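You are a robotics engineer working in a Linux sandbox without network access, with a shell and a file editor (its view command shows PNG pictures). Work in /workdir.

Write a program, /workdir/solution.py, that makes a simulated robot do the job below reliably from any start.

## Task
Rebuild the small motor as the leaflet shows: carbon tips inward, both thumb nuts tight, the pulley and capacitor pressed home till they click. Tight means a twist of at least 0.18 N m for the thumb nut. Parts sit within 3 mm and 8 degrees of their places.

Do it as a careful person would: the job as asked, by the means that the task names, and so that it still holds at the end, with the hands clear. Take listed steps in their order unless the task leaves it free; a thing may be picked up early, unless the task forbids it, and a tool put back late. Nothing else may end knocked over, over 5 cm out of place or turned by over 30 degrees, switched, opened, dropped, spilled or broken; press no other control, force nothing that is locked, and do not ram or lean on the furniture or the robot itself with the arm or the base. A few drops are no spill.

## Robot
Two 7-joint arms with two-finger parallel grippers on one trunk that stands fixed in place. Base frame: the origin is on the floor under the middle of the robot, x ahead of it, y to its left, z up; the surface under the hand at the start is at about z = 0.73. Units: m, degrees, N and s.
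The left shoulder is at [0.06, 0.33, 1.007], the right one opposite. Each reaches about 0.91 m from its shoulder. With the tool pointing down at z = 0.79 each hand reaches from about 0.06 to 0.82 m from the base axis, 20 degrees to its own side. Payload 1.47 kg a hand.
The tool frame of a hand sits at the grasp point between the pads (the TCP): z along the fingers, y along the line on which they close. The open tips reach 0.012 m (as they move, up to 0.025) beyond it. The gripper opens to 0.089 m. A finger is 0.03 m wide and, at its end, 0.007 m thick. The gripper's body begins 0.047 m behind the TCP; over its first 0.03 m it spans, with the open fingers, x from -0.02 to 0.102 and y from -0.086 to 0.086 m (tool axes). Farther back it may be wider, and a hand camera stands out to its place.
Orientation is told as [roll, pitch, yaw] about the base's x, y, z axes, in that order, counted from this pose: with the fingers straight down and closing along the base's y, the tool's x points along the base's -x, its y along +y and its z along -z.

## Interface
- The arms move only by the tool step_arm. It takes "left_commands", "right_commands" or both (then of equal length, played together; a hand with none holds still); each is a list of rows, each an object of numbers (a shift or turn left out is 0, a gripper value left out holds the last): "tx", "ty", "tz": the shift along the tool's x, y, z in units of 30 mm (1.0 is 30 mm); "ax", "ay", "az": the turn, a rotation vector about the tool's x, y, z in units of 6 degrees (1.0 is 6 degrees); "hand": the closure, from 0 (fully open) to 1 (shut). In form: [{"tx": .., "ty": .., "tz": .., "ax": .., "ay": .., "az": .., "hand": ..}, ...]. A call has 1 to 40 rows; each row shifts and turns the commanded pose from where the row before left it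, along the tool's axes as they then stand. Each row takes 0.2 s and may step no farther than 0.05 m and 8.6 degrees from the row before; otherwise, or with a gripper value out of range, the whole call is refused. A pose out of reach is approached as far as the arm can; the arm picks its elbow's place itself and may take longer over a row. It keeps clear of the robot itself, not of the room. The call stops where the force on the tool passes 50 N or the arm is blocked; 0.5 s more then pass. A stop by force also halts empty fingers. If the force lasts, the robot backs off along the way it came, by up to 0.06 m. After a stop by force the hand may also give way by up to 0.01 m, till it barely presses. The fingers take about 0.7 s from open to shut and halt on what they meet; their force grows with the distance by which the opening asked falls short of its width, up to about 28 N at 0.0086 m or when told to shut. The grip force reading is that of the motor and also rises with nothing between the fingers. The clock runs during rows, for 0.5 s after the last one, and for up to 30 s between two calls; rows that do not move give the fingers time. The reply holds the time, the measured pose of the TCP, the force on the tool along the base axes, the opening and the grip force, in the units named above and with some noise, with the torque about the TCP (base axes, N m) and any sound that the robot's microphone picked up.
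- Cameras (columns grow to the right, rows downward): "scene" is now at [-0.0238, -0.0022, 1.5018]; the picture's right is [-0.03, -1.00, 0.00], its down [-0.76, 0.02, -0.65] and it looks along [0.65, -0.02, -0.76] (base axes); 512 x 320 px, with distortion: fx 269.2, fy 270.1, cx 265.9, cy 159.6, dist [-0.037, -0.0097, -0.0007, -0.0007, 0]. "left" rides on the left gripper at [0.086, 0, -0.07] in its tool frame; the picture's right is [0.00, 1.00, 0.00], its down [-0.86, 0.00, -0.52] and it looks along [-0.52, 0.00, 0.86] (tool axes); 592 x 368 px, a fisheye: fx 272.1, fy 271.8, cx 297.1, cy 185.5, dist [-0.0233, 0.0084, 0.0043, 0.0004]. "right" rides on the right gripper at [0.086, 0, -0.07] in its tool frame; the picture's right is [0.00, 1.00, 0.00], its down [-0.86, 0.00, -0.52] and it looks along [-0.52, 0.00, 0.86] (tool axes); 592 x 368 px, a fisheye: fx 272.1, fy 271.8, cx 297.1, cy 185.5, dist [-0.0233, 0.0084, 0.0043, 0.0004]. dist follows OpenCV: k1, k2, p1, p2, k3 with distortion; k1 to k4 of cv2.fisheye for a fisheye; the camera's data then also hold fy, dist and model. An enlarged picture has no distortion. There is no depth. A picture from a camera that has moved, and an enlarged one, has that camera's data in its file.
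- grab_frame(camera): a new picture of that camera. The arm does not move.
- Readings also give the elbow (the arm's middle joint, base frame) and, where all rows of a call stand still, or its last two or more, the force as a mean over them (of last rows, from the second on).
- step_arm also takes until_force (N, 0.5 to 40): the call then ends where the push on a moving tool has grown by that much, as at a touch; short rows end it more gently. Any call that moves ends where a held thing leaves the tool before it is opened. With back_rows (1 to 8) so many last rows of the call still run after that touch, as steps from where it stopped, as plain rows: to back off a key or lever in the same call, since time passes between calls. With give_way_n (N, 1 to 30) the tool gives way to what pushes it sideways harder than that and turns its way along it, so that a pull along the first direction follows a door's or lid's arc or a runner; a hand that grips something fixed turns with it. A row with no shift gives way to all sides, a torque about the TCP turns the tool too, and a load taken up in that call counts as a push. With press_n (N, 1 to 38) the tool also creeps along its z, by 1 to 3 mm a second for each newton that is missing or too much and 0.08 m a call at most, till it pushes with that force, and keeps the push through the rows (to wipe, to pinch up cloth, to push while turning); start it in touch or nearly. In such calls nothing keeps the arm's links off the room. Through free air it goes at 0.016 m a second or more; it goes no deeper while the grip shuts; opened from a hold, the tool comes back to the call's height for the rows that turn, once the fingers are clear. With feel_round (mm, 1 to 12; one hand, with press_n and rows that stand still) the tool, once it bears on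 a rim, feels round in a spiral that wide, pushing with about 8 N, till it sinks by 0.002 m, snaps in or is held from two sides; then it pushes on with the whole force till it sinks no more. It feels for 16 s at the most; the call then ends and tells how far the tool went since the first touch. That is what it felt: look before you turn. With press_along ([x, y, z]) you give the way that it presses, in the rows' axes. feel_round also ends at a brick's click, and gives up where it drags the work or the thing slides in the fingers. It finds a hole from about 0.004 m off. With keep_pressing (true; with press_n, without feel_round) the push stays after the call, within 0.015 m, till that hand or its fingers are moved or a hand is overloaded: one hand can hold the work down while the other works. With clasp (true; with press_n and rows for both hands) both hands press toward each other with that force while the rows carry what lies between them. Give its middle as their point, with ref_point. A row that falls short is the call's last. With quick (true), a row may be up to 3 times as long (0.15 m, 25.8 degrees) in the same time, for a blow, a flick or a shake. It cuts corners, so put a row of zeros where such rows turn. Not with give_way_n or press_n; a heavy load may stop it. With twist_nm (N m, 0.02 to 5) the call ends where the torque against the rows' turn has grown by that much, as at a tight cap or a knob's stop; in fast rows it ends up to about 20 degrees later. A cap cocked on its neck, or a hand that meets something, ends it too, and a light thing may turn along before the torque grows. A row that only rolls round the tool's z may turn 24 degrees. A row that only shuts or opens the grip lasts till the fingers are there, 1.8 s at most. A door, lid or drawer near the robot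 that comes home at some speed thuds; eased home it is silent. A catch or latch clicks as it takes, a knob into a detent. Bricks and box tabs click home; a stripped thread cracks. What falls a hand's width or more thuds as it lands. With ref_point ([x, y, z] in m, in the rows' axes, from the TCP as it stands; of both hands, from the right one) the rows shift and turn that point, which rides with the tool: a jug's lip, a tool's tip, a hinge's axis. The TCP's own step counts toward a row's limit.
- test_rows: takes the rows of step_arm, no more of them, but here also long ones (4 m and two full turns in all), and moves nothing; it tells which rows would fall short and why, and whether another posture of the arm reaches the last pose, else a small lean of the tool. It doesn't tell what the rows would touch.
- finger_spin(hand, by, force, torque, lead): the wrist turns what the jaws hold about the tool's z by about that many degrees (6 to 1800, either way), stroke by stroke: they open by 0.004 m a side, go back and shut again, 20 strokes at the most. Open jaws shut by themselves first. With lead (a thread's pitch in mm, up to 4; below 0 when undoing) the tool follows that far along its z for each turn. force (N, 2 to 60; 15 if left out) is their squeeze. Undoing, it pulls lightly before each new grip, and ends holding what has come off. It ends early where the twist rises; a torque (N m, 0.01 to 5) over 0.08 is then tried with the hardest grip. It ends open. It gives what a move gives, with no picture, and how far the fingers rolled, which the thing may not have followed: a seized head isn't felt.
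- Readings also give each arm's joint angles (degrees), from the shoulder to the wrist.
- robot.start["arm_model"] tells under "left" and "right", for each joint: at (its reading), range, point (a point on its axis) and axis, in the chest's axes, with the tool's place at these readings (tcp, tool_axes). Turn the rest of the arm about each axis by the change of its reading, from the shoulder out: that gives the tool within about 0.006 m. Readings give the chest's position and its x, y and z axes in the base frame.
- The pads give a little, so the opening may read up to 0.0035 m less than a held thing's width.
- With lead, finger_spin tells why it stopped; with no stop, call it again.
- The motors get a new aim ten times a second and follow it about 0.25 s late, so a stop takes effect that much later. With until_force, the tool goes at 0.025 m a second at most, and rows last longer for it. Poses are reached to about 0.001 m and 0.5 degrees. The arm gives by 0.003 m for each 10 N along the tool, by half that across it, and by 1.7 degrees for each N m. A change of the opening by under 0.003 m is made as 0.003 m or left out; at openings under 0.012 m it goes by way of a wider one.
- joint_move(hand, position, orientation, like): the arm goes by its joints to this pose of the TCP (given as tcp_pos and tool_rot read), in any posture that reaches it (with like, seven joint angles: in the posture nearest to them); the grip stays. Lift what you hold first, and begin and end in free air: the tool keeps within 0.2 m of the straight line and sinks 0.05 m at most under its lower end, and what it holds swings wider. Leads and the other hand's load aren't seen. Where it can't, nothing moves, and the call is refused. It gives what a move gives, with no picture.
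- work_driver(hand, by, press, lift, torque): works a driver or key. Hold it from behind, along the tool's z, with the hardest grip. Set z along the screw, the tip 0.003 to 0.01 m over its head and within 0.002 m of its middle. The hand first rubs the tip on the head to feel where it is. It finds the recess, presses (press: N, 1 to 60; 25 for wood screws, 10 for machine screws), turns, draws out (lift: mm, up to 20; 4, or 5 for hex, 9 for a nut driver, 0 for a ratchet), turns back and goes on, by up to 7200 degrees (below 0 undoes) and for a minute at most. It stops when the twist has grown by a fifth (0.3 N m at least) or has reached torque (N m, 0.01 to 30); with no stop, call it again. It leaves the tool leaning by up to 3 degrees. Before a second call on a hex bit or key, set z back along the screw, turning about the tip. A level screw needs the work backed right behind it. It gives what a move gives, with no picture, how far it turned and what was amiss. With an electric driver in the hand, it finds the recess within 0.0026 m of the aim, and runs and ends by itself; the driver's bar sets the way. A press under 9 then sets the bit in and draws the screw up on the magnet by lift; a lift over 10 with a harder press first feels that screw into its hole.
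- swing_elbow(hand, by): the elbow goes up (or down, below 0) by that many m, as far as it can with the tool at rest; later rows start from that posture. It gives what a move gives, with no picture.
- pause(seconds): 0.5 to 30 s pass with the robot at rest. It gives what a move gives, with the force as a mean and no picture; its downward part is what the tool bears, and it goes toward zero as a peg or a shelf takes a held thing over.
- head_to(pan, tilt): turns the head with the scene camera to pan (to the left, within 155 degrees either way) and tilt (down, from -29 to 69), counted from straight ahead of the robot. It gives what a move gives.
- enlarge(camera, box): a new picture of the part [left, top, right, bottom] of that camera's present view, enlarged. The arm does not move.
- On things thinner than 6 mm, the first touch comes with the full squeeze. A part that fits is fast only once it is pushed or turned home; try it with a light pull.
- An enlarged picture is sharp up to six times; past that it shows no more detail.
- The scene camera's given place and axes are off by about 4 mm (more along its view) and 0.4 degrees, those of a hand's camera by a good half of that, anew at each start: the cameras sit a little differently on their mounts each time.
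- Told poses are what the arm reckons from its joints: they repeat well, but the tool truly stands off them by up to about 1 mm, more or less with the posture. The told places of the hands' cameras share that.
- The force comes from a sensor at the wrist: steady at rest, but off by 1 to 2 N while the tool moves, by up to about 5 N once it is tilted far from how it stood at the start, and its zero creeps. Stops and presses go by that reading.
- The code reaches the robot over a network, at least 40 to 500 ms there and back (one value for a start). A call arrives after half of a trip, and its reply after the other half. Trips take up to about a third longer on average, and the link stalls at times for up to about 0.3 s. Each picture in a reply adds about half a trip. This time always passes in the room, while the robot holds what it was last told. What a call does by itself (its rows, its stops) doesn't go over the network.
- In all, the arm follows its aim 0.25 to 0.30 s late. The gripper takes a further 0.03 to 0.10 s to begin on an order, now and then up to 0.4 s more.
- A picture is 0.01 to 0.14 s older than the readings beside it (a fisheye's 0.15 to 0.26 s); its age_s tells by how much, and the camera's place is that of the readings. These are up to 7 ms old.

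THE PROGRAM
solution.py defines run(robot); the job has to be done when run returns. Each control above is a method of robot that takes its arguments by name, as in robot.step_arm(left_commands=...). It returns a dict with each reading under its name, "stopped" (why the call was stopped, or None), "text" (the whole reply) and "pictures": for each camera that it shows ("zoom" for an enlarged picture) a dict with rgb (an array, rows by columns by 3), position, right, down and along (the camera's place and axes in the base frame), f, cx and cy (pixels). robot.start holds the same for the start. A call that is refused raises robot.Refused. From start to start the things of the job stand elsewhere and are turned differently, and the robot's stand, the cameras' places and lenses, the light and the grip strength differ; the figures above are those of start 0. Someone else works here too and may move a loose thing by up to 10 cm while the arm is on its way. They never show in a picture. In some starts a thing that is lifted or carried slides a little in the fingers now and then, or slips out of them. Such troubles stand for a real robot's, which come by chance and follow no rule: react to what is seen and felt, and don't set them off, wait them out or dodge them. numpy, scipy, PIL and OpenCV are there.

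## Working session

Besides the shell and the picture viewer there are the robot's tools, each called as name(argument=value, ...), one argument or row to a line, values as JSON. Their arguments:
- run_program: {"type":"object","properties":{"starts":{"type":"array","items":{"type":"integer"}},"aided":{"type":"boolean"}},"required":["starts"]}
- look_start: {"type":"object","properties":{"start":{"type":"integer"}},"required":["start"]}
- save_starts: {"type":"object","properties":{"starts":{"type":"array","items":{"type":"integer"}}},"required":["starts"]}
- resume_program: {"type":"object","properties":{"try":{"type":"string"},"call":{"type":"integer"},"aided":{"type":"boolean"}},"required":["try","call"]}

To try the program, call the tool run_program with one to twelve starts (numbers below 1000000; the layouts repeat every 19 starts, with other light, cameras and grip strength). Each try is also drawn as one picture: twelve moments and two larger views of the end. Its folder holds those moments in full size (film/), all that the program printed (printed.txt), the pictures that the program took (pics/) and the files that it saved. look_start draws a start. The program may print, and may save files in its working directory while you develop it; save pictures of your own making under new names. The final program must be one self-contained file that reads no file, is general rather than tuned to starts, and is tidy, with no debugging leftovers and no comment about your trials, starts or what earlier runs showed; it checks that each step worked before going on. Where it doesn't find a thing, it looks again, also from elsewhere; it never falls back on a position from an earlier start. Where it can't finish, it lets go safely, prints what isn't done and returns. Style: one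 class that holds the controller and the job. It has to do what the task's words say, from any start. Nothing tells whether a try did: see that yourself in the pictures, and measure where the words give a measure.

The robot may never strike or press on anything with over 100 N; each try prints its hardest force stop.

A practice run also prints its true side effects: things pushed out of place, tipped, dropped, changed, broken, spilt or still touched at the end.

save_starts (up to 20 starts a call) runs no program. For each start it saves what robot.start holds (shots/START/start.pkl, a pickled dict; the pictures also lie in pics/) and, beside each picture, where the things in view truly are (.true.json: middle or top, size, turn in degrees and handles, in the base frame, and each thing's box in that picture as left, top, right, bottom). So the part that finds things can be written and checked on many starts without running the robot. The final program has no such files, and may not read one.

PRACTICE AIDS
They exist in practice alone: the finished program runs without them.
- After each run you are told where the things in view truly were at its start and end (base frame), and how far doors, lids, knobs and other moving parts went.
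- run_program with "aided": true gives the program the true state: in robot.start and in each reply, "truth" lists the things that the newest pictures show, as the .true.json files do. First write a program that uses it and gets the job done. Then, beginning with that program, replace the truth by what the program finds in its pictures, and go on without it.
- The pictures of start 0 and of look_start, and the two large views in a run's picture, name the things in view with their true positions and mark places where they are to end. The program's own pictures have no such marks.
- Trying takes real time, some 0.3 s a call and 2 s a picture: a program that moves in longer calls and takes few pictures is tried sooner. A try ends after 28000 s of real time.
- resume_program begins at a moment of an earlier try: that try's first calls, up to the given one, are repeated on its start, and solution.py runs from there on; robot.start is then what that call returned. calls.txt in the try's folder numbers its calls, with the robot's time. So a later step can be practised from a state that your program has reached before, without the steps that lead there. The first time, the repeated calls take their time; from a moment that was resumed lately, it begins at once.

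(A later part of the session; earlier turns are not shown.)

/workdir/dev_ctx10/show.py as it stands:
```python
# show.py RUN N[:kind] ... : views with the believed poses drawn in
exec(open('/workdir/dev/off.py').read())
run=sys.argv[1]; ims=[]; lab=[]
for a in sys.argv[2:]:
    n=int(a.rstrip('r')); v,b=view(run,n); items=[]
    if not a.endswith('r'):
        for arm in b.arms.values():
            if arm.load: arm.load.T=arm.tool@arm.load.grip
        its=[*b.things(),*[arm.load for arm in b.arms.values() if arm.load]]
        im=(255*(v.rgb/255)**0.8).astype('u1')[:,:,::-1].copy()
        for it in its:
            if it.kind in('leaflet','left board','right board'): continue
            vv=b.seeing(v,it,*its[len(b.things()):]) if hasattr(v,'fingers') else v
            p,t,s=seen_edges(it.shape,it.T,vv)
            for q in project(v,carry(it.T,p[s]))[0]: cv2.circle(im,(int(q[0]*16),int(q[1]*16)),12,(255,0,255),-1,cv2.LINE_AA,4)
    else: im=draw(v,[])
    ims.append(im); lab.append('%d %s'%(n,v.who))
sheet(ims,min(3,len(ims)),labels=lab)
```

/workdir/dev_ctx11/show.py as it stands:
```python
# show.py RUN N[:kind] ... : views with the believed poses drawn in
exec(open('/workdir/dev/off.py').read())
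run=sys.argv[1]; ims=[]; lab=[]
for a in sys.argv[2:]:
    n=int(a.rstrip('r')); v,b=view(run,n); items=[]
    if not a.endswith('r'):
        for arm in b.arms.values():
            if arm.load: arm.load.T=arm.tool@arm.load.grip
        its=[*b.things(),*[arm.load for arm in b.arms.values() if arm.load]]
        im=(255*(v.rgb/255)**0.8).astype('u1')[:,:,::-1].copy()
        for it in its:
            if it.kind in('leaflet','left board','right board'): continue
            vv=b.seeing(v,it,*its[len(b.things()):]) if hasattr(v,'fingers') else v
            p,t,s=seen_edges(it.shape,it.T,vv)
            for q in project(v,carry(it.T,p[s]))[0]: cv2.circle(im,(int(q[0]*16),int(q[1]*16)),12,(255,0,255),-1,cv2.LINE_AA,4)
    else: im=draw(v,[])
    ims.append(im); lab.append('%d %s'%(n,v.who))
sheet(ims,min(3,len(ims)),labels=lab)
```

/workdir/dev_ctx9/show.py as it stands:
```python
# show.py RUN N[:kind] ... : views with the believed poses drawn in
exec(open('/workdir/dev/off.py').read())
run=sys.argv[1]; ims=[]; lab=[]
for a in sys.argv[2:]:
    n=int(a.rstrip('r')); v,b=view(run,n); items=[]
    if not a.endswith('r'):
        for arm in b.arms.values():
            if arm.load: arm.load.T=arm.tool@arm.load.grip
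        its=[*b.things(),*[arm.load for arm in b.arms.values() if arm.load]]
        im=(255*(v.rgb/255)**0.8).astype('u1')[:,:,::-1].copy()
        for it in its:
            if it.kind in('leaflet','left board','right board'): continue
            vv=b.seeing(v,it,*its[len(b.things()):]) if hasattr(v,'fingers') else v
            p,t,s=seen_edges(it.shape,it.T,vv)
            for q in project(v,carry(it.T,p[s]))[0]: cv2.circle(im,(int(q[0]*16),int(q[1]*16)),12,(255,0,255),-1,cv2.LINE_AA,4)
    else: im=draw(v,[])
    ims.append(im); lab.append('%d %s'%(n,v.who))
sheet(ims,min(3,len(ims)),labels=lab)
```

```bash
cd /workdir; cat dev/off.py; cat dev/ed.py; cat dev/lg.sh; cat dev/z_dev.py; cat dev/mk.py; ls runs | tail -30
```

```text
# offline helper: loads the dev build without running; state(), view()
import os,sys,glob,time
os.chdir('/tmp')
_D='/workdir/dev/'
for _f in 'dv a_geom b_shapes c_vision d_parts e_find f_plan g_job z_dev'.split(): exec(compile(open(_D+_f+'.py').read(),_f,'exec'),globals())
UNTIL=99
def L(*a): print(*[np.round(x,2) if isinstance(x,(np.ndarray,float)) else x for x in a])
def _b(st):
    b=MotorBuilder.__new__(MotorBuilder); vars(b).update(dict(prepared=True,setbacks=0,misses=[],doubts=[],clicked=False)); vars(b).update(_fat(st))
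    for p in b.loose: p.detours=None
    b.misses=[]
    for a in b.arms.values(): a.berth=np.array([330.0, 580 * a.side, 1010])
    return b
def state(run,k):
    return _b(pickle.load(open('/workdir/runs/%s/state%s.pkl'%(run,'%02d'%k if isinstance(k,int) else k),'rb'))[1])
def view(run,n):
    v,st,who,cam=pickle.load(open('/workdir/runs/%s/v%03d.pkl'%(run,n),'rb')); v=_fat(v); b=_b(st); v.who=who; v.cam=cam
    if cam in b.arms: v.fingers=finger_planes(b.arms[cam].tool,b.arms[cam].width)
    return v,b
def views(run,who=None):
    out=[]
    for f in sorted(glob.glob('/workdir/runs/%s/v[0-9]*.pkl'%run),key=lambda f:int(os.path.basename(f)[1:-4])):
        n=int(os.path.basename(f)[1:-4])
        if who is None or pickle.load(open(f,'rb'))[2] in who: out.append(n)
    return out
def truth_log(run):
    out={}; f=open('/workdir/runs/%s/truth.pkl'%run,'rb')
    while True:
        try: n,T=pickle.load(f); out[n]=T
        except EOFError: return out
def true_of(TL,n,kind,c):
    ts=[t for t in TL.get(n,[]) if _NM.get(t['name'],t['name'])==kind]
    t=min(ts,key=lambda t:norm(1000*np.array(t['centre'])-c)) if ts else None
    return (1000*np.array(t['centre']),t['tilt']) if t and norm(1000*np.array(t['centre'])-c)<15 else (None,None)
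def sub(f,a,b,n=1):
    s=open('/workdir/dev/'+f).read(); assert s.count(a)>=1,(f,a); assert n==0 or s.count(a)==n,(f,a,s.count(a)); open('/workdir/dev/'+f,'w').write(s.replace(a,b))
def redo(f,start,end,new):
    s=open('/workdir/dev/'+f).read(); i=s.index(start); j=s.index(end,i+1) if end else len(s); open('/workdir/dev/'+f,'w').write(s[:i]+new+s[j:])
#!/bin/bash
# lg.sh RUN [from-step [to-step]] : compact log without plain moves
awk -v a=${2:-0} -v b=${3:-99} '/==== STEP/{k=$5} (k=="" && a==0)||(k!="" && k>=a && k<=b)' /workdir/runs/$1/log.txt | grep -av "fit fit_base\|fit sits_at\|joint_ \|  view \|   off \|^  File\|^    \(self\|return\|~\|else\|raise\)\|^  *[~^]" | awk '!/step_a [lr] [0-9]+  \[/ || /stopped|reach|sound|heard/' | awk '/ plan /{p=$0;next} /==== STEP/{p=""} /until_force/&&p{print p;p=""} {print}' | sed 's/  */ /g; s/M \[[^]]*\]//; s/\[ /[/g' | cut -c1-${W:-210}


# ======== dev only
import pickle, time, traceback, sys, base64, zlib
_LOG = open("log.txt", "w")
_N = [0, 0.0, 0]; _TF = open("truth.pkl", "wb")
def L(*a):
    _LOG.write("[%d %.0f] " % (_N[0], _N[1]) + " ".join(str(np.round(x, 2)) if isinstance(x, (np.ndarray, float, np.floating)) else str(x) for x in a) + "\n"); _LOG.flush()
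np.set_printoptions(suppress=True, linewidth=200)
def _pd(T):
    return "%s z%s yaw%.1f" % (np.round(T[:3, 3], 1), np.round(T[:3, 2], 3), np.degrees(np.arctan2(T[1, 0], T[0, 0])))
def _slim(o):
    if isinstance(o, SimpleNamespace):
        if hasattr(o, "planes"): return ("SHAPE", [k for k, v in SHAPES.items() if v is o][0])
        return SimpleNamespace(**{k: (v.astype(np.uint8) if k == "rgb" else {} if k == "cache" else _slim(v)) for k, v in vars(o).items()})
    if isinstance(o, dict): return {k: _slim(v) for k, v in o.items()}
    if isinstance(o, list): return [_slim(v) for v in o]
    return o
def _fat(o):
    if isinstance(o, tuple) and len(o) == 2 and isinstance(o[0], str) and o[0] == "SHAPE": return SHAPES[o[1]]
    if isinstance(o, SimpleNamespace): return SimpleNamespace(**{k: v.astype(np.float32) if k == "rgb" else _fat(v) for k, v in vars(o).items()})
    if isinstance(o, dict): return {k: _fat(v) for k, v in o.items()}
    if isinstance(o, list): return [_fat(v) for v in o]
    return o
def _state(b): return _slim({k: v for k, v in vars(b).items() if k != "robot"})
_call = MotorBuilder.call
def call(self, control, **a):
    try: r = _call(self, control, **a)
    except _RuntimeError: _N[0] += 1; raise
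    _N[0] += 1; _N[1] = r.get("t", _N[1])
    if r.get("truth"): _TR[0] = r["truth"]; pickle.dump((_N[0], r["truth"]), _TF); _TF.flush()
    if control == "enlarge": return r
    h = a.get("hand") or ("left" if "left_commands" in a else "right" if "right_commands" in a else None)
    arm = self.arms.get(h); extra = {k: v for k, v in a.items() if "commands" not in k and k != "hand"}
    snd = [l for l in r["text"].split("\n") if not l.startswith(("left_", "right_", "t:", "chest", "head", "truth")) and "joints allow" not in l]
    if control == "finger_spin": snd.append(str(r.get("fingers rolled")))
    if arm is None: L(control, extra, snd)
    else: L(" ", control[:6], h[0], len(a.get(h + "_commands", [])), extra or "", np.round(arm.tool[:3, 3], 1), "F", np.round(arm.force, 1), "M", arm.torque, "w%.1f" % arm.width, np.round(arm.joints).astype(int) if twisted(arm.joints) else "", *[l.replace("the force on the tool changed by as much as was asked; the commanded pose now lies on the row's line, as far along as the tool got", "FORCE") for l in snd if l.strip()])
    return r
MotorBuilder.call = call
_drive = MotorBuilder.drive
def drive(self, arm, poses, **o):
    r = _drive(self, arm, poses, **o); d = difference(arm.tool, poses[-1])
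    if norm(d[:3]) > 0.9 or norm(d[3:]) > 0.006: L("     off", np.round(d[:3], 1), np.round(np.degrees(d[3:]), 1))
    return r
MotorBuilder.drive = drive
_zoom = MotorBuilder.zoom
def zoom(self, camera, box, mount):
    v = _zoom(self, camera, box, mount); v.n = _N[0]
    st = _state(self); st.pop("head", None)
    pickle.dump((_slim(v), st, sys._getframe(2).f_code.co_name, camera), open("v%03d.pkl" % v.n, "wb")); L("  view", camera, np.round(box), sys._getframe(2).f_code.co_name)
    return v
MotorBuilder.zoom = zoom
_sharp = sharp_fit
def sharp_fit(shape, T, view, *a, **k):
    f = _sharp(shape, T, view, *a, **k); who = sys._getframe(1).f_code.co_name
    if who not in ("locate_resting", "<listcomp>", "<lambda>", "follow_up", "calibrate_hand", "calibrate_head"):
        d = difference(f.T, T); L("    fit", who, [k for k, v in SHAPES.items() if v is shape][0], "sup%.2f sc%.2f" % (f.support, f.score), _pd(f.T), "d", np.round(d[:3], 1), np.round(np.degrees(d[3:]), 1))
    return f
def _wrap(name, after):
    f = getattr(MotorBuilder, name)
    def g(self, *a, **k):
        t0 = time.process_time(); r = f(self, *a, **k); after(self, r, time.process_time() - t0, *a); return r
    setattr(MotorBuilder, name, g)
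def _gd(o):
    t = o.tool; return "yaw%.0f lean%.0f roll%.0f c%.1f l%.1f" % (np.degrees(np.arctan2(t[1, 1], t[0, 1])) - 90, np.degrees(np.arcsin(t[2, 0])), np.degrees(np.arcsin(t[2, 1])), o.cost, o.lift)
def _md(m): return "%s %s" % (np.round(m[:3, 3], 2), np.round(rotvec(m[:3, :3]), 2))
_wrap("plan", lambda s, r, t, part, *a: r[2] is None or L("    plan", part.kind, "%.1f" % r[0], r[1].hand, "w", r[1].hold.width, np.round(r[1].hold.T[:3, 3]), _gd(r[1]), "|", _gd(r[2]), "" if getattr(r[2], "final", 0) else "STAGE"))
_wrap("note", lambda s, r, t, part, *a: L("    note", part.kind, "sc%.2f" % part.score, np.round(middle_of(part), 1), "z%s" % np.round(part.T[:3, 2], 2), _tr(part)))
_wrap("calibrate_hand", lambda s, r, t, arm: L("MOUNT", arm.name, _md(arm.mount), "base", _pd(s.base.T)))
_wrap("calibrate_head", lambda s, r, t, v: L("MOUNT head", _md(s.head_mount), *[k + " " + _pd(f.T) for k, f in s.fixtures.items()]))
_wrap("find_parts", lambda s, r, t, *a: L("PARTS %.0fs" % t, *["%s %.2f %s up%.1f;" % (p.kind, p.score, np.round(middle_of(p)).astype(int), p.T[2, 2]) for p in s.loose if p.kind in a[1]]))
_TR = [[]]
_NM = {'ball bearing':'bearing','brush plate':'plate','brush holder':'holder','spacer sleeve':'sleeve','small stator':'stator','wound rotor':'rotor','cooling fan':'fan','bearing bracket':'bracket','thumb nut':'nut'}
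def _tr(part):
    c = [t for t in _TR[0] if _NM.get(t["name"], t["name"]) == part.kind and "centre" in t]
    if not c: return ""
    t = min(c, key=lambda t: norm(1000 * np.array(t["centre"]) - middle_of(part)))
    return "ERR%s tilt %.1f/%s" % (np.round(middle_of(part) - 1000 * np.array(t["centre"]), 1), angle_between(part.T[:3, 2], Z), t.get("tilt"))
def _sight(s, r, t, arm):
    p = arm.load; c = pose(p.shape.middle); d = difference(p.grip @ c, p.taken @ c); L("    sight", p.kind, np.round(d[:3], 1), np.round(np.degrees(d[3:]), 1), _tr(p))
_wrap("sight", _sight)
def _glimpse(s, arm):
    px = raw_pixel(s.lenses["scene"], s.head.T, middle_of(arm.load)); c = np.clip(px - (48, 26), 0, (416, 260)); s.zoom("scene", (*c, *(c + (96, 60))), s.head_mount)
_wrap("sight", lambda s, r, t, arm: GLIMPSE and _glimpse(s, arm))
GLIMPSE = False
_held = fit_held
def fit_held(*a):
    f = _held(*a); L("    held sup%.2f sc%.2f" % (f.support, f.score)); return f
_wrap("lower", lambda s, r, t, arm, seat, place, end, free: L("    SHORT %.1f gate %.1f end %.1f dF" % (r, place.gates[0], end), np.round(arm.force - free, 1)))
_wrap("free_spots", lambda s, r, t, *a: L("    spots", *[np.round(p) for p in r]))
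_sits = sits_at
def sits_at(shape, T, view):
    r = _sits(shape, T, view); L("    SITS", r, len(view), _tr(SimpleNamespace(kind=[k for k, v in SHAPES.items() if v is shape][0], T=T, shape=shape))); return r
_locate = locate
def locate(*a):
    f = _locate(*a); f and (f.score < 0.9) and L("    locate sc%.2f sup%.2f" % (f.score, f.support)); return f
_follow = follow_up
def follow_up(*a):
    f = _follow(*a); (f.score < 0.9) and L("    follow sc%.2f sup%.2f" % (f.score, f.support)); return f
def _guard(name):
    f = getattr(MotorBuilder, name)
    def g(self, *a):
        k = len(self.built)
        if name != "prepare":
            L("==== STEP", k, KINDS[k], "call", _N[0], name if name != "fit" else "")
            self._recover = name == "recover"
            pickle.dump((_N[0], _state(self)), open("state%02d%s.pkl" % (k, "_%d" % _N[0] if self.setbacks else ""), "wb"))
            if k >= UNTIL: raise KeyboardInterrupt
        try: return f(self, *a)
        except RuntimeError: raise
        except Exception: L("!!!! ERROR", traceback.format_exc()); print(traceback.format_exc()[-500:]); raise
    setattr(MotorBuilder, name, g)
for _name in ("fit", "recover", "prepare"): _guard(_name)
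SABOTAGE = []
_come = MotorBuilder.come_over
def come_over(self, arm, leave, place):
    if arm.load.kind in SABOTAGE:
        SABOTAGE.remove(arm.load.kind); s = np.random.default_rng(int(arm.aim[0, 3] * 10)).uniform(0, 0.85)
        goal = self.raised(arm, pose(arm.aim[:3, 3] * (1 - s) + leave.tool[:3, 3] * s, arm.aim[:3, :3])[None])[0]
        self.travel(arm, within_reach(arm.shoulder, goal)); o = arm.opening; self.grip(arm, o + 20); self.grip(arm, o)
        raise RuntimeError("test drop at %.2f" % s)
    return _come(self, arm, leave, place)
MotorBuilder.come_over = come_over
_RuntimeError = RuntimeError
class RuntimeError(_RuntimeError):
    def __init__(self, m): super().__init__(m); L("!!!! SETBACK", m); print("[%d] %s" % (_N[0], m))
def run(robot):
    b = MotorBuilder(robot)
    try:
        if STATES:
            here = np.r_[b.arms["left"].tool[:3, 3], b.arms["right"].tool[:3, 3]]
            sts = [pickle.loads(zlib.decompress(base64.b64decode(s))) for s in STATES]
            n, st = min(sts, key=lambda s: norm(here - np.r_[s[1]["arms"]["left"].tool[:3, 3], s[1]["arms"]["right"].tool[:3, 3]]))
            vars(b).update(_fat(st)); b.read(robot.start); _N[0] = n; b.prepared = True; b.casts = {c: b.casts.get(c, np.array([-0.16, -0.17, 4.55])) for c in ("scene", "left", "right")}
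            if st.get("_recover"): b.recover()
        if "experiment" in globals(): experiment(b)
        else: b.run()
    except KeyboardInterrupt: pass
    except Exception: L(traceback.format_exc()); print(traceback.format_exc()[-600:])
    pickle.dump((_N[0], _state(b)), open("state_end.pkl", "wb"))
    print("built", len(b.built), "t", _N[1], "calls", _N[0], "cpu %.0f" % time.process_time())
# usage: mk.py final | mk.py dev UNTIL [state.pkl ...] [exp.py]
import sys,zlib,base64
D='/workdir/dev/'
head='"""Rebuilds the small motor as its leaflet shows. Lengths are in mm and angles in degrees, unless said otherwise."""\n'
s=head+'\n\n'.join(open(D+f+'.py').read() for f in 'a_geom b_shapes c_vision d_parts e_find f_plan g_job'.split())
if sys.argv[1]=='dev':
    s+=open(D+'z_dev.py').read()+'UNTIL=%s\nSTATES=%r\n'%(sys.argv[2],[base64.b64encode(zlib.compress(open(f,'rb').read())).decode() for f in sys.argv[3:] if f.endswith('.pkl')])
    for f in sys.argv[3:]:
        if f.endswith('.py'): s+=open(f).read()
compile(s,'s','exec'); open('/workdir/solution.py','w').write(s); print(len(s.split('\n')),'lines')
025_start80
025_start81
025_start82
025_start86
026_start81
027_start87
027_start88
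027_start89
027_start92
028_start78
028_start90
028_start91
028_start93
032_start1003
032_start1009
032_start1021
032_start90
033_start1003
034_start1007
034_start1010
034_start1025
034_start90
035_start1001
035_start1011
035_start1012
035_start1036
035_start1037
035_start1039
035_start1044
035_start1055
```

```bash
cd /workdir; cat dev/c_vision.py | head -120; cat dev/d_parts.py | tail -70
```

```text
# ---------------------------------------------------------------- pictures

def told_pose(picture):
    axes = Rotation.from_matrix(np.c_[picture["right"], picture["down"], picture["along"]]).as_matrix()
    return pose(np.array(picture["position"]) * 1000, axes)


def read_view(picture, mount, cast):
    """A pinhole view; mount is the correction to the camera's told place, cast the tone in which it mostly shows the table."""
    told, rgb = told_pose(picture), np.asarray(picture["rgb"], np.float32)
    return SimpleNamespace(told=told, T=told @ mount, f=picture["f"], centre=np.array([picture["cx"], picture["cy"]]),
                           rgb=rgb, tint=table_tint(rgb, cast), cache={}, fingers=NO_SOLIDS, blockers=NO_SOLIDS)


def tones(rgb):
    level = np.log(np.maximum(rgb, 0) + 6)
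    return np.stack([level[..., 0] - level[..., 1], level[..., 2] - level[..., 1], level.mean(-1)], -1)


def lit_tones(rgb):
    found = tones(cv2.resize(np.asarray(rgb, np.float32), (96, 96), interpolation=cv2.INTER_AREA)).reshape(-1, 3)
    return found[found[:, 2] > 3.7]


def colour_cast(rgb):
    """The tone of the table in a wide picture, in which it is the greenest thing of any size."""
    found = lit_tones(rgb)
    green = found[(found[:, :2].max(1) < 0.05) & (found[:, :2].sum(1) < -0.2)]
    if len(green) < 100:
        return np.array([-0.16, -0.17, 4.55])
    return np.median(green[green[:, 0] < np.percentile(green[:, 0], 15) + 0.1], 0)


def table_tint(rgb, cast):
    """The tone that the table has in this picture, judged by the table itself or else by a board."""
    found = lit_tones(rgb) - cast
    green = found[(found[:, 0] < 0.1) & (found[:, 1] < 0.22)]
    wood = found - (0.335, -0.14, 0.47)
    chosen = green if len(green) > 400 else wood[norm(wood[:, :2]) < 0.13]
    if len(chosen) < 100:
        return cast
    return cast + np.median(chosen[chosen[:, 2] >= np.percentile(chosen[:, 2], 20)], 0)


def cropped(view, point, half, grain):
    """The part of the view within half (mm) of the point, at grain mm a pixel."""
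    pixel, depth = project(view, point)
    zoom, size = depth / (view.f * grain), 2 * int(half / grain) + 1
    shift = (size - 1) / 2 - zoom * pixel
    source = blurred(view, 0.4 / zoom) if zoom < 0.7 else view.rgb
    rgb = cv2.warpAffine(source, np.c_[np.eye(2) * zoom, shift], (size, size), flags=cv2.INTER_CUBIC, borderMode=cv2.BORDER_REPLICATE)
    return SimpleNamespace(**{**vars(view), "f": view.f * zoom, "centre": view.centre * zoom + shift, "rgb": rgb, "cache": {}})


def project(view, points):
    """Pixels and depths of points."""
    local = (np.asarray(points, float) - view.T[:3, 3]) @ view.T[:3, :3]
    depth = np.maximum(local[..., 2], 1e-3)
    return view.centre + view.f * local[..., :2] / depth[..., None], depth


def ray(view, pixels):
    flat = (np.asarray(pixels, float) - view.centre) / view.f
    return unit(np.concatenate([flat, np.ones(flat.shape[:-1] + (1,))], -1) @ view.T[:3, :3].T)


def raw_pixel(lens, T, point):
    """Where the point shows in the unenlarged picture of a camera at T."""
    local = carry(inverse(T), point)
    angle = np.radians(angle_between(local, Z))
    spread = angle if "fish" in lens.get("model", "") else np.tan(min(angle, 1.2))
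    return np.array([lens["cx"], lens["cy"]]) + lens["f"] * spread * (1 + lens["dist"][0] * spread ** 2) * unit(local[:2])


def on_level(view, pixels, z):
    rays = ray(view, pixels)
    return view.T[:3, 3] + rays * ((z - view.T[2, 3]) / np.minimum(rays[..., 2:], -1e-3))


def in_frame(view, pixels, border=2):
    height, width = view.rgb.shape[:2]
    return (pixels >= border).all(-1) & (pixels < (width - 1 - border, height - 1 - border)).all(-1)


def blurred(view, sigma):
    sigma = 0.7 * 1.5 ** max(0, round(np.log(sigma / 0.7) / np.log(1.5)))
    if sigma not in view.cache:
        view.cache[sigma] = cv2.GaussianBlur(view.rgb, (0, 0), sigma)
    return view.cache[sigma]


def sample(image, pixels):
    flat = pixels.reshape(len(pixels), -1, 2).astype(np.float32)
    values = cv2.remap(image, flat, None, cv2.INTER_LINEAR, borderMode=cv2.BORDER_REPLICATE)
    return values.reshape(pixels.shape[:-1] + image.shape[2:])


def image_normals(view, points, tangents):
    """Unit normals of the edges in the picture, and how little each edge is foreshortened."""
    pixels, depth = project(view, points)
    along = project(view, points + 0.1 * tangents)[0] - pixels
    return unit(along[:, ::-1] * [1, -1]), norm(along) * depth / (0.1 * view.f)


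def seen_edges(shape, T, view, most=1000):
    """The shape's edge points and tangents (own frame), and which of them the view should show."""
    eye = carry(inverse(T), view.T[:3, 3])
    points, tangents = (thinned(values, most) for values in outline(shape, eye))
    world = carry(T, points)
    shown = in_frame(view, project(view, world)[0]) & (image_normals(view, world, tangents @ T[:3, :3].T)[1] > 0.25)
    shown[shown] = ~hidden(points[shown], eye, shape.planes)
    shown[shown] = ~hidden(world[shown], view.T[:3, 3], view.blockers)
    return points, tangents, shown


def find_edges(view, pixels, normals, reach):
    """For each pixel, the offset along its normal to the best edge within reach, and that edge's strength (0 to 1)."""
    step = max(0.7, reach / 7)
    offsets = step * np.arange(-int(reach / step) - 2, int(reach / step) + 3)
    along = normals[:, ::-1] * [1, -1]
    return f


def rotor_features():
    f = cylinder(5, 0.3, 8.2, None) + cylinder(7, 8.2, 19, None) + cylinder(10, 19, 35, "copper")
    f += solid(circle_points(14), 40, 50.5, "copper") + cylinder(19.5, 50.5, 75, "iron") + solid(circle_points(15), 75, 85, "copper")
    f += solid(circle_points(6.9, n=8), 85, 89) + rim(6.9, 89) + rim(17.25, 78) + solid(circle_points(4.95, n=8), 89, 139.5, "steel")
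    return f + flanks(4.95, 89, 116) + flanks(4.95, 116, 139.5) + rim(4.95, 139.5) + rim(3.45, 141)


def fan_features():
    f = cylinder(27.1, 0.2, 1.4, "cream") + cylinder(9.05, 1.4, 10.6, "cream") + rim(5.25, 10.6) + rim(5.25, 0.2)
    for a in range(0, 360, 30):
        R = turn(Z, a)
        f += solid(rectangle(9, 26.8, -0.5, 0.5) @ R[:2, :2].T, 1.4, 10.3)
        f += sum((line(R @ (10, y, 10), R @ (26, y, 10)) for y in (-0.75, 0.75)), [])
    return f


def bracket_features():
    flange = quartered([(50.85, 8.9), (12, 21.87)])
    f = solid(flange, 0, 8, "grey") + contour(flange, 0.1) + contour(flange, 7.9) + cylinder(19.85, 7.9, 13.1, "grey") + rim(16.33, 13.1)
    return f + sum((rim(3.5, z, stud) for stud in STUDS for z in (0.1, 7.9)), []) + rim(11.5, 0.1)


def washer_features():
    return cylinder(9.8, 0.05, 1.95, "steel") + rim(3.45, 0.05) + rim(3.45, 1.95)


def nut_features():
    return cylinder(7.4, 0.3, 6.25, "brass") + cylinder(12.63, 6.25, 15.9, "brass") + rim(3.45, 16) + rim(3.45, 0.2)


def capacitor_features():
    f = solid(circle_points(12.47), 0.5, 18.95, "blue") + solid(circle_points(12.47), 18.95, 31.15, "paper")
    f += solid(circle_points(12.47), 31.15, 41, "blue", "grey") + flanks(12.47, 1, 40.6)
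    return f + sum((rim(r, z) for r, z in ((11.75, 0), (12.47, 1), (12.47, 18.95), (12.47, 31.15), (12.47, 40.6), (10.5, 42))), [])


def pulley_features():
    return cylinder(9, 0.2, 5.8, "black") + cylinder(14.87, 5.8, 19.7, "black", bevel=0.05) + rim(6, 0)


# How a part can lie at rest, and after how many degrees about the upright it looks the same again.
# Perches are rests on a narrow side or on two rims: a fall may end so, and a part is turned over by way of one.
UPRIGHT, OVERTURNED, LYING, SIDEWAYS = np.eye(3), turn(X, 180), turn(Y, 90), turn(X, 90)
ROUND = 0

SHAPES = {
    "base": build(base_features(), 6),
    "left board": build(board_features(1), 20),
    "right board": build(board_features(-1), 20),
    "leaflet": build(leaflet_features(), 25),
    "bearing": build(bearing_features(), mark="red", rests=[(UPRIGHT, ROUND)], perches=[(LYING, 180)]),
    "plate": build(plate_features(), mark="brown", rests=[(UPRIGHT, 180), (OVERTURNED, 180)], perches=[(SIDEWAYS, 360)]),
    "holder": build(holder_features(), 2, mark="brass",
                    rests=[(UPRIGHT, 360), (LYING, 360), (LYING.T, 360), (turn(X, 173), 360), (SIDEWAYS, 360)]),
    "sleeve": build(sleeve_features(), mark="black", rests=[(UPRIGHT, ROUND), (LYING, 180)]),
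    "stator": build(stator_features(), 4, mark="copper", rests=[(UPRIGHT, 180), (SIDEWAYS, 180)], perches=[(LYING, 180)]),
    "rotor": build(rotor_features(), 4, mark="copper", rests=[(UPRIGHT, ROUND), (LYING, 360)]),
    "fan": build(fan_features(), mark="cream", rests=[(UPRIGHT, 30), (OVERTURNED, 30)], perches=[(LYING, 360)]),
    "bracket": build(bracket_features(), mark="grey", rests=[(UPRIGHT, 180), (OVERTURNED, 180)],
                     perches=[(LYING, 360), (SIDEWAYS, 360)]),
    "washer": build(washer_features(), 2, mark="steel", rests=[(UPRIGHT, ROUND)], perches=[(LYING, 180)]),
    "nut": build(nut_features(), mark="brass", rests=[(UPRIGHT, ROUND), (OVERTURNED, ROUND), (LYING, 360)],
                 perches=[(turn(Y, 48), 360)]),
    "capacitor": build(capacitor_features(), mark="blue", rests=[(UPRIGHT, ROUND), (OVERTURNED, ROUND), (LYING, 360)]),
    "pulley": build(pulley_features(), mark="black", rests=[(UPRIGHT, ROUND), (OVERTURNED, ROUND), (LYING, 360)],
                    perches=[(turn(Y, 44), 360)]),
}
```

```bash
cd /workdir; W=230 dev/lg.sh 035_start1001 10 | grep -a "SETBACK\|PARTS\|STEP\|locate\|note" | head -90; grep -a "PARTS" runs/035_start1001/log.txt | head -2; grep -n "COLOURS" -A16 dev/b_shapes.py | head -40
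```

```text
[266 608] ==== STEP 10 fan call 266 
[270 623] locate sc0.74 sup0.39
[270 623] !!!! SETBACK the fan is not where it was
[270 623] ==== STEP 10 fan call 270 recover
[277 629] PARTS 7s washer 0.97 [543 -285 748] up1.0; washer 0.59 [464 -291 742] up1.0; fan 0.57 [682 -297 760] up-0.7;
[279 640] locate sc0.55 sup0.49
[279 640] !!!! SETBACK the fan is not where it was
[283 652] locate sc0.79 sup0.51
[283 652] PARTS 1s
[283 652] PARTS 2s
[286 668] locate sc0.66 sup0.37
[286 668] PARTS 0s
[286 668] PARTS 3s
[288 679] PARTS 3s fan 0.73 [467 -267 766] up0.1;
[288 679] ==== STEP 10 fan call 288 
[290 687] locate sc0.49 sup0.28
[290 687] !!!! SETBACK the fan is not where it was
[290 687] ==== STEP 10 fan call 290 recover
[297 695] PARTS 8s washer 0.97 [543 -285 748] up1.0; washer 0.63 [542 -334 749] up1.0;
[299 710] locate sc0.74 sup0.56
[299 710] PARTS 3s
[299 710] PARTS 2s
[302 732] locate sc0.65 sup0.36
[302 732] PARTS 3s
[302 732] PARTS 1s fan 0.84 [611 -65 863] up0.3;
[302 732] ==== STEP 10 fan call 302 
[304 744] locate sc0.51 sup0.55
[304 744] !!!! SETBACK the fan is not where it was
[304 744] ==== STEP 10 fan call 304 recover
[311 754] PARTS 8s washer 0.97 [543 -285 748] up1.0; washer 0.63 [466 -264 740] up1.0; fan 0.51 [445 -381 764] up-0.6;
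[313 766] locate sc0.73 sup0.52
[313 766] !!!! SETBACK the fan is not where it was
[316 780] locate sc0.74 sup0.47
[316 780] PARTS 4s
[316 780] PARTS 2s
[319 803] locate sc0.53 sup0.25
[319 803] PARTS 3s
[319 803] PARTS 2s
[321 816] PARTS 4s
[323 823] PARTS 1s fan 0.71 [787 22 756] up-0.1;
[323 823] ==== STEP 10 fan call 323 
[326 834] locate sc0.63 sup0.55
[326 834] !!!! SETBACK the fan is not where it was
[326 834] ==== STEP 10 fan call 326 recover
[333 843] PARTS 7s washer 0.97 [543 -285 748] up1.0; washer 0.63 [542 -334 749] up1.0;
[335 856] locate sc0.83 sup0.47
[335 856] PARTS 0s
[335 856] PARTS 1s
[338 873] locate sc0.79 sup0.54
[338 873] PARTS 1s
[338 873] PARTS 1s fan 0.80 [577 -66 862] up0.1;
[338 873] ==== STEP 10 fan call 338 
[341 893] locate sc0.54 sup0.52
[341 893] !!!! SETBACK the fan is not where it was
[341 893] ==== STEP 10 fan call 341 recover
[348 903] PARTS 7s washer 0.97 [543 -285 748] up1.0; washer 0.63 [542 -334 749] up1.0;
[350 916] locate sc0.90 sup0.53
[350 916] PARTS 0s
[350 916] PARTS 1s
[353 932] locate sc0.83 sup0.57
[353 932] PARTS 1s
[353 932] PARTS 3s
[355 944] PARTS 3s
[357 951] PARTS 1s fan 0.98 [786 -212 757] up0.0;
[357 951] ==== STEP 10 fan call 357 
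[359 956] note fan sc0.91 [790.3 -219.3 759.7] z[-0.97 -0.02 0.25] ERR[110.3 165.7 11.7] tilt 75.6/0
[361 963] !!!! SETBACK the fan does not lie as it did
[361 963] ==== STEP 10 fan call 361 recover
[368 968] PARTS 7s washer 0.97 [543 -285 748] up1.0; washer 0.63 [466 -264 740] up1.0;
[370 981] locate sc0.75 sup0.48
[370 981] PARTS 1s
[370 981] PARTS 2s
[373 996] locate sc0.75 sup0.36
[373 996] PARTS 0s
[373 996] PARTS 2s
[375 1006] PARTS 4s
[377 1012] PARTS 1s fan 0.69 [731 219 766] up-0.0;
[377 1012] ==== STEP 10 fan call 377 
[380 1023] locate sc0.63 sup0.32
[380 1023] !!!! SETBACK the fan is not where it was
[380 1023] ==== STEP 10 fan call 380 recover
[387 1029] PARTS 7s washer 0.97 [543 -285 748] up1.0; washer 0.63 [542 -334 749] up1.0;
[389 1041] locate sc0.81 sup0.56
[389 1041] PARTS 2s
[389 1041] PARTS 2s
[392 1057] locate sc0.86 sup0.63
[392 1057] PARTS 0s
[392 1057] PARTS 2s
[394 1067] PARTS 3s
[396 1073] PARTS 2s fan 0.81 [828 135 755] up-0.3;
[37 96] PARTS 79s sleeve 1.16 [460 145 754] up1.0; sleeve 1.15 [ 602 -235  754] up1.0; plate 1.12 [540 271 752] up1.0; bearing 1.06 [ 520 -219  747] up1.0; nut 1.04 [ 465 -209  747] up1.0; sleeve 1.03 [595  87 754] up1.0; nut 1.00 [ 478 -321  747] up1.0; sleeve 0.99 [ 527 -160  736] up-0.0; washer 0.96 [ 543 -284  749] up1.0; capacitor 0.96 [679 393 743] up0.0; bracket 0.94 [ 611 -316  750] up1.0; bearing 0.91 [635 188 743] up1.0; rotor 0.90 [ 692 -454  800] up1.0; holder 0.90 [459 246 747] up1.0; stator 0.90 [721 249 763] up1.0; holder 0.85 [473  65 738] up1.0; pulley 0.84 [ 445 -422  745] up0.0; fan 0.72 [ 707 -397  760] up0.8; washer 0.61 [ 465 -296  741] up1.0;
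[239 547] PARTS 7s washer 0.97 [ 543 -285  748] up1.0; sleeve 0.86 [513 -83 737] up0.0; washer 0.62 [ 466 -264  740] up1.0;
5:COLOURS = {
6-    "green": ((0.00, 0.00, -0.20), (0.06, 0.06, 0.50)), "wood": ((0.35, -0.16, 0.25), (0.05, 0.055, 0.45)),
7-    "paper": ((0.22, 0.00, 0.70), (0.07, 0.10, 0.35)),
8-    "black": ((0.22, 0.02, -0.95), (0.11, 0.11, 0.35)), "grey": ((0.21, 0.06, 0.25), (0.05, 0.06, 0.35)),
9-    "steel": ((0.22, 0.03, 0.25), (0.07, 0.08, 0.50)), "brass": ((0.47, -0.78, -0.05), (0.12, 0.26, 0.55)),
10-    "copper": ((0.85, -0.47, -0.20), (0.17, 0.20, 0.55)), "red": ((0.80, 0.00, 0.00), (0.17, 0.08, 0.45)),
11-    "brown": ((0.58, -0.12, -0.15), (0.07, 0.08, 0.45)), "blue": ((-0.20, 0.65, 0.00), (0.22, 0.24, 0.60)),
12-    "cream": ((0.235, -0.07, 0.35), (0.035, 0.05, 0.35)), "iron": ((0.26, -0.03, -0.25), (0.07, 0.08, 0.35)),
13-}
14:PAINTS = list(COLOURS)
15-NO_SOLIDS = np.zeros((0, 18, 4))
16-
17-
18-def circle_points(r, at=(0, 0), n=16, start=0.0, end=360.0):
19-    a = np.radians(start + (end - start) * (np.arange(n) + 0.5) / n)
20-    return np.c_[np.cos(a), np.sin(a)] * r + at
21-
22-
23-def rectangle(x0, x1, y0, y1):
24-    return np.array([[x0, y0], [x1, y0], [x1, y1], [x0, y1]], float)
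25-
26-
27-def quartered(corners):
28-    """The outline of which these corners are the first quadrant."""
29-    q = np.array(corners, float)
30-    return np.vstack([q, q[::-1] * [-1, 1], -q, q[::-1] * [1, -1]])
```

```bash
cd /workdir; python dev/show.py 035_start1001 36 37 270 279; ls /tmp/m.png; cat dev/tru.py; cat /tmp/reg.py
```

```text
/tmp/m.png
NM={'ball bearing':'bearing','brush plate':'plate','brush holder':'holder','spacer sleeve':'sleeve','small stator':'stator','wound rotor':'rotor','cooling fan':'fan','bearing bracket':'bracket','washer':'washer','thumb nut':'nut'}
def truth(s):
    seen={}
    for c in ['scene','left','right']:
        for t in json.load(open(f'/workdir/shots/{s%19}/pics/000_{c}.true.json'))['things']:
            seen[(t['name'],tuple(t['centre']))]=t
    return [SimpleNamespace(kind=NM[t['name']],c=np.array(t['centre'])*1000+0.25*Z,yaw=t['yaw'],tilt=t['tilt'],h=t['size'][2]*1000) for t in seen.values()]
def zooms(s):
    d='004' if s<12 else '009'
    return [V('%s_start%d/z%s'%(d,s,c)) for c in 'LCR']
def wide(s):
    p=pickle.load(open('/workdir/runs/%s_start%d/s0.pkl'%('004' if s<12 else '009',s),'rb')); p=dict(p)
    K=np.array([[p['f'],0,p['cx']],[0,p['fy'],p['cy']],[0,0,1]]); K2=np.array([[p['f'],0,255.5],[0,p['f'],159.5],[0,0,1]])
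    m=cv2.initUndistortRectifyMap(K,np.array(p['dist']),None,K2,(512,320),cv2.CV_32FC1); p['rgb']=cv2.remap(p['rgb'],*m,cv2.INTER_CUBIC); p['cx'],p['cy']=255.5,159.5
    return read_view(p)
exec(open('/workdir/dev/off.py').read())
import re
def L(*a): pass
for run in sys.argv[1:]:
    log=open('/workdir/runs/%s/log.txt'%run,errors='ignore').read()
    for n in views(run,('inspect',)):
        m=re.search(r'\[%d \d+\]\s+note (\w+) sc([\d.]+) \[([^\]]*)\] z\[([^\]]*)\]'%n,log)
        if not m: continue
        if m[1] not in ('nut','pulley'): continue
        kind=m[1]; c=np.array(m[3].split(),float); z=np.array(m[4].split(),float)
        v,b=view(run,n)
        p=min([p for p in b.loose if p.kind==kind],key=lambda p:norm(middle_of(p)-c))
        t=time.time(); f=locate(p.shape,p.T,b.seeing(v,p),16)
        a=angle_between(f.T[:3,2],z); d=norm((carry(f.T,p.shape.middle)-c)[:2])
        sym=min(a,180-a) if kind in('bearing','sleeve','washer','stator') else a
        print(run,n,kind,'old %s new %.2f ang %.0f d %.1f t%.1f'%(m[2],f.score,sym,d,time.time()-t),'<<<<' if sym>7 or d>7 else '',flush=True)
```

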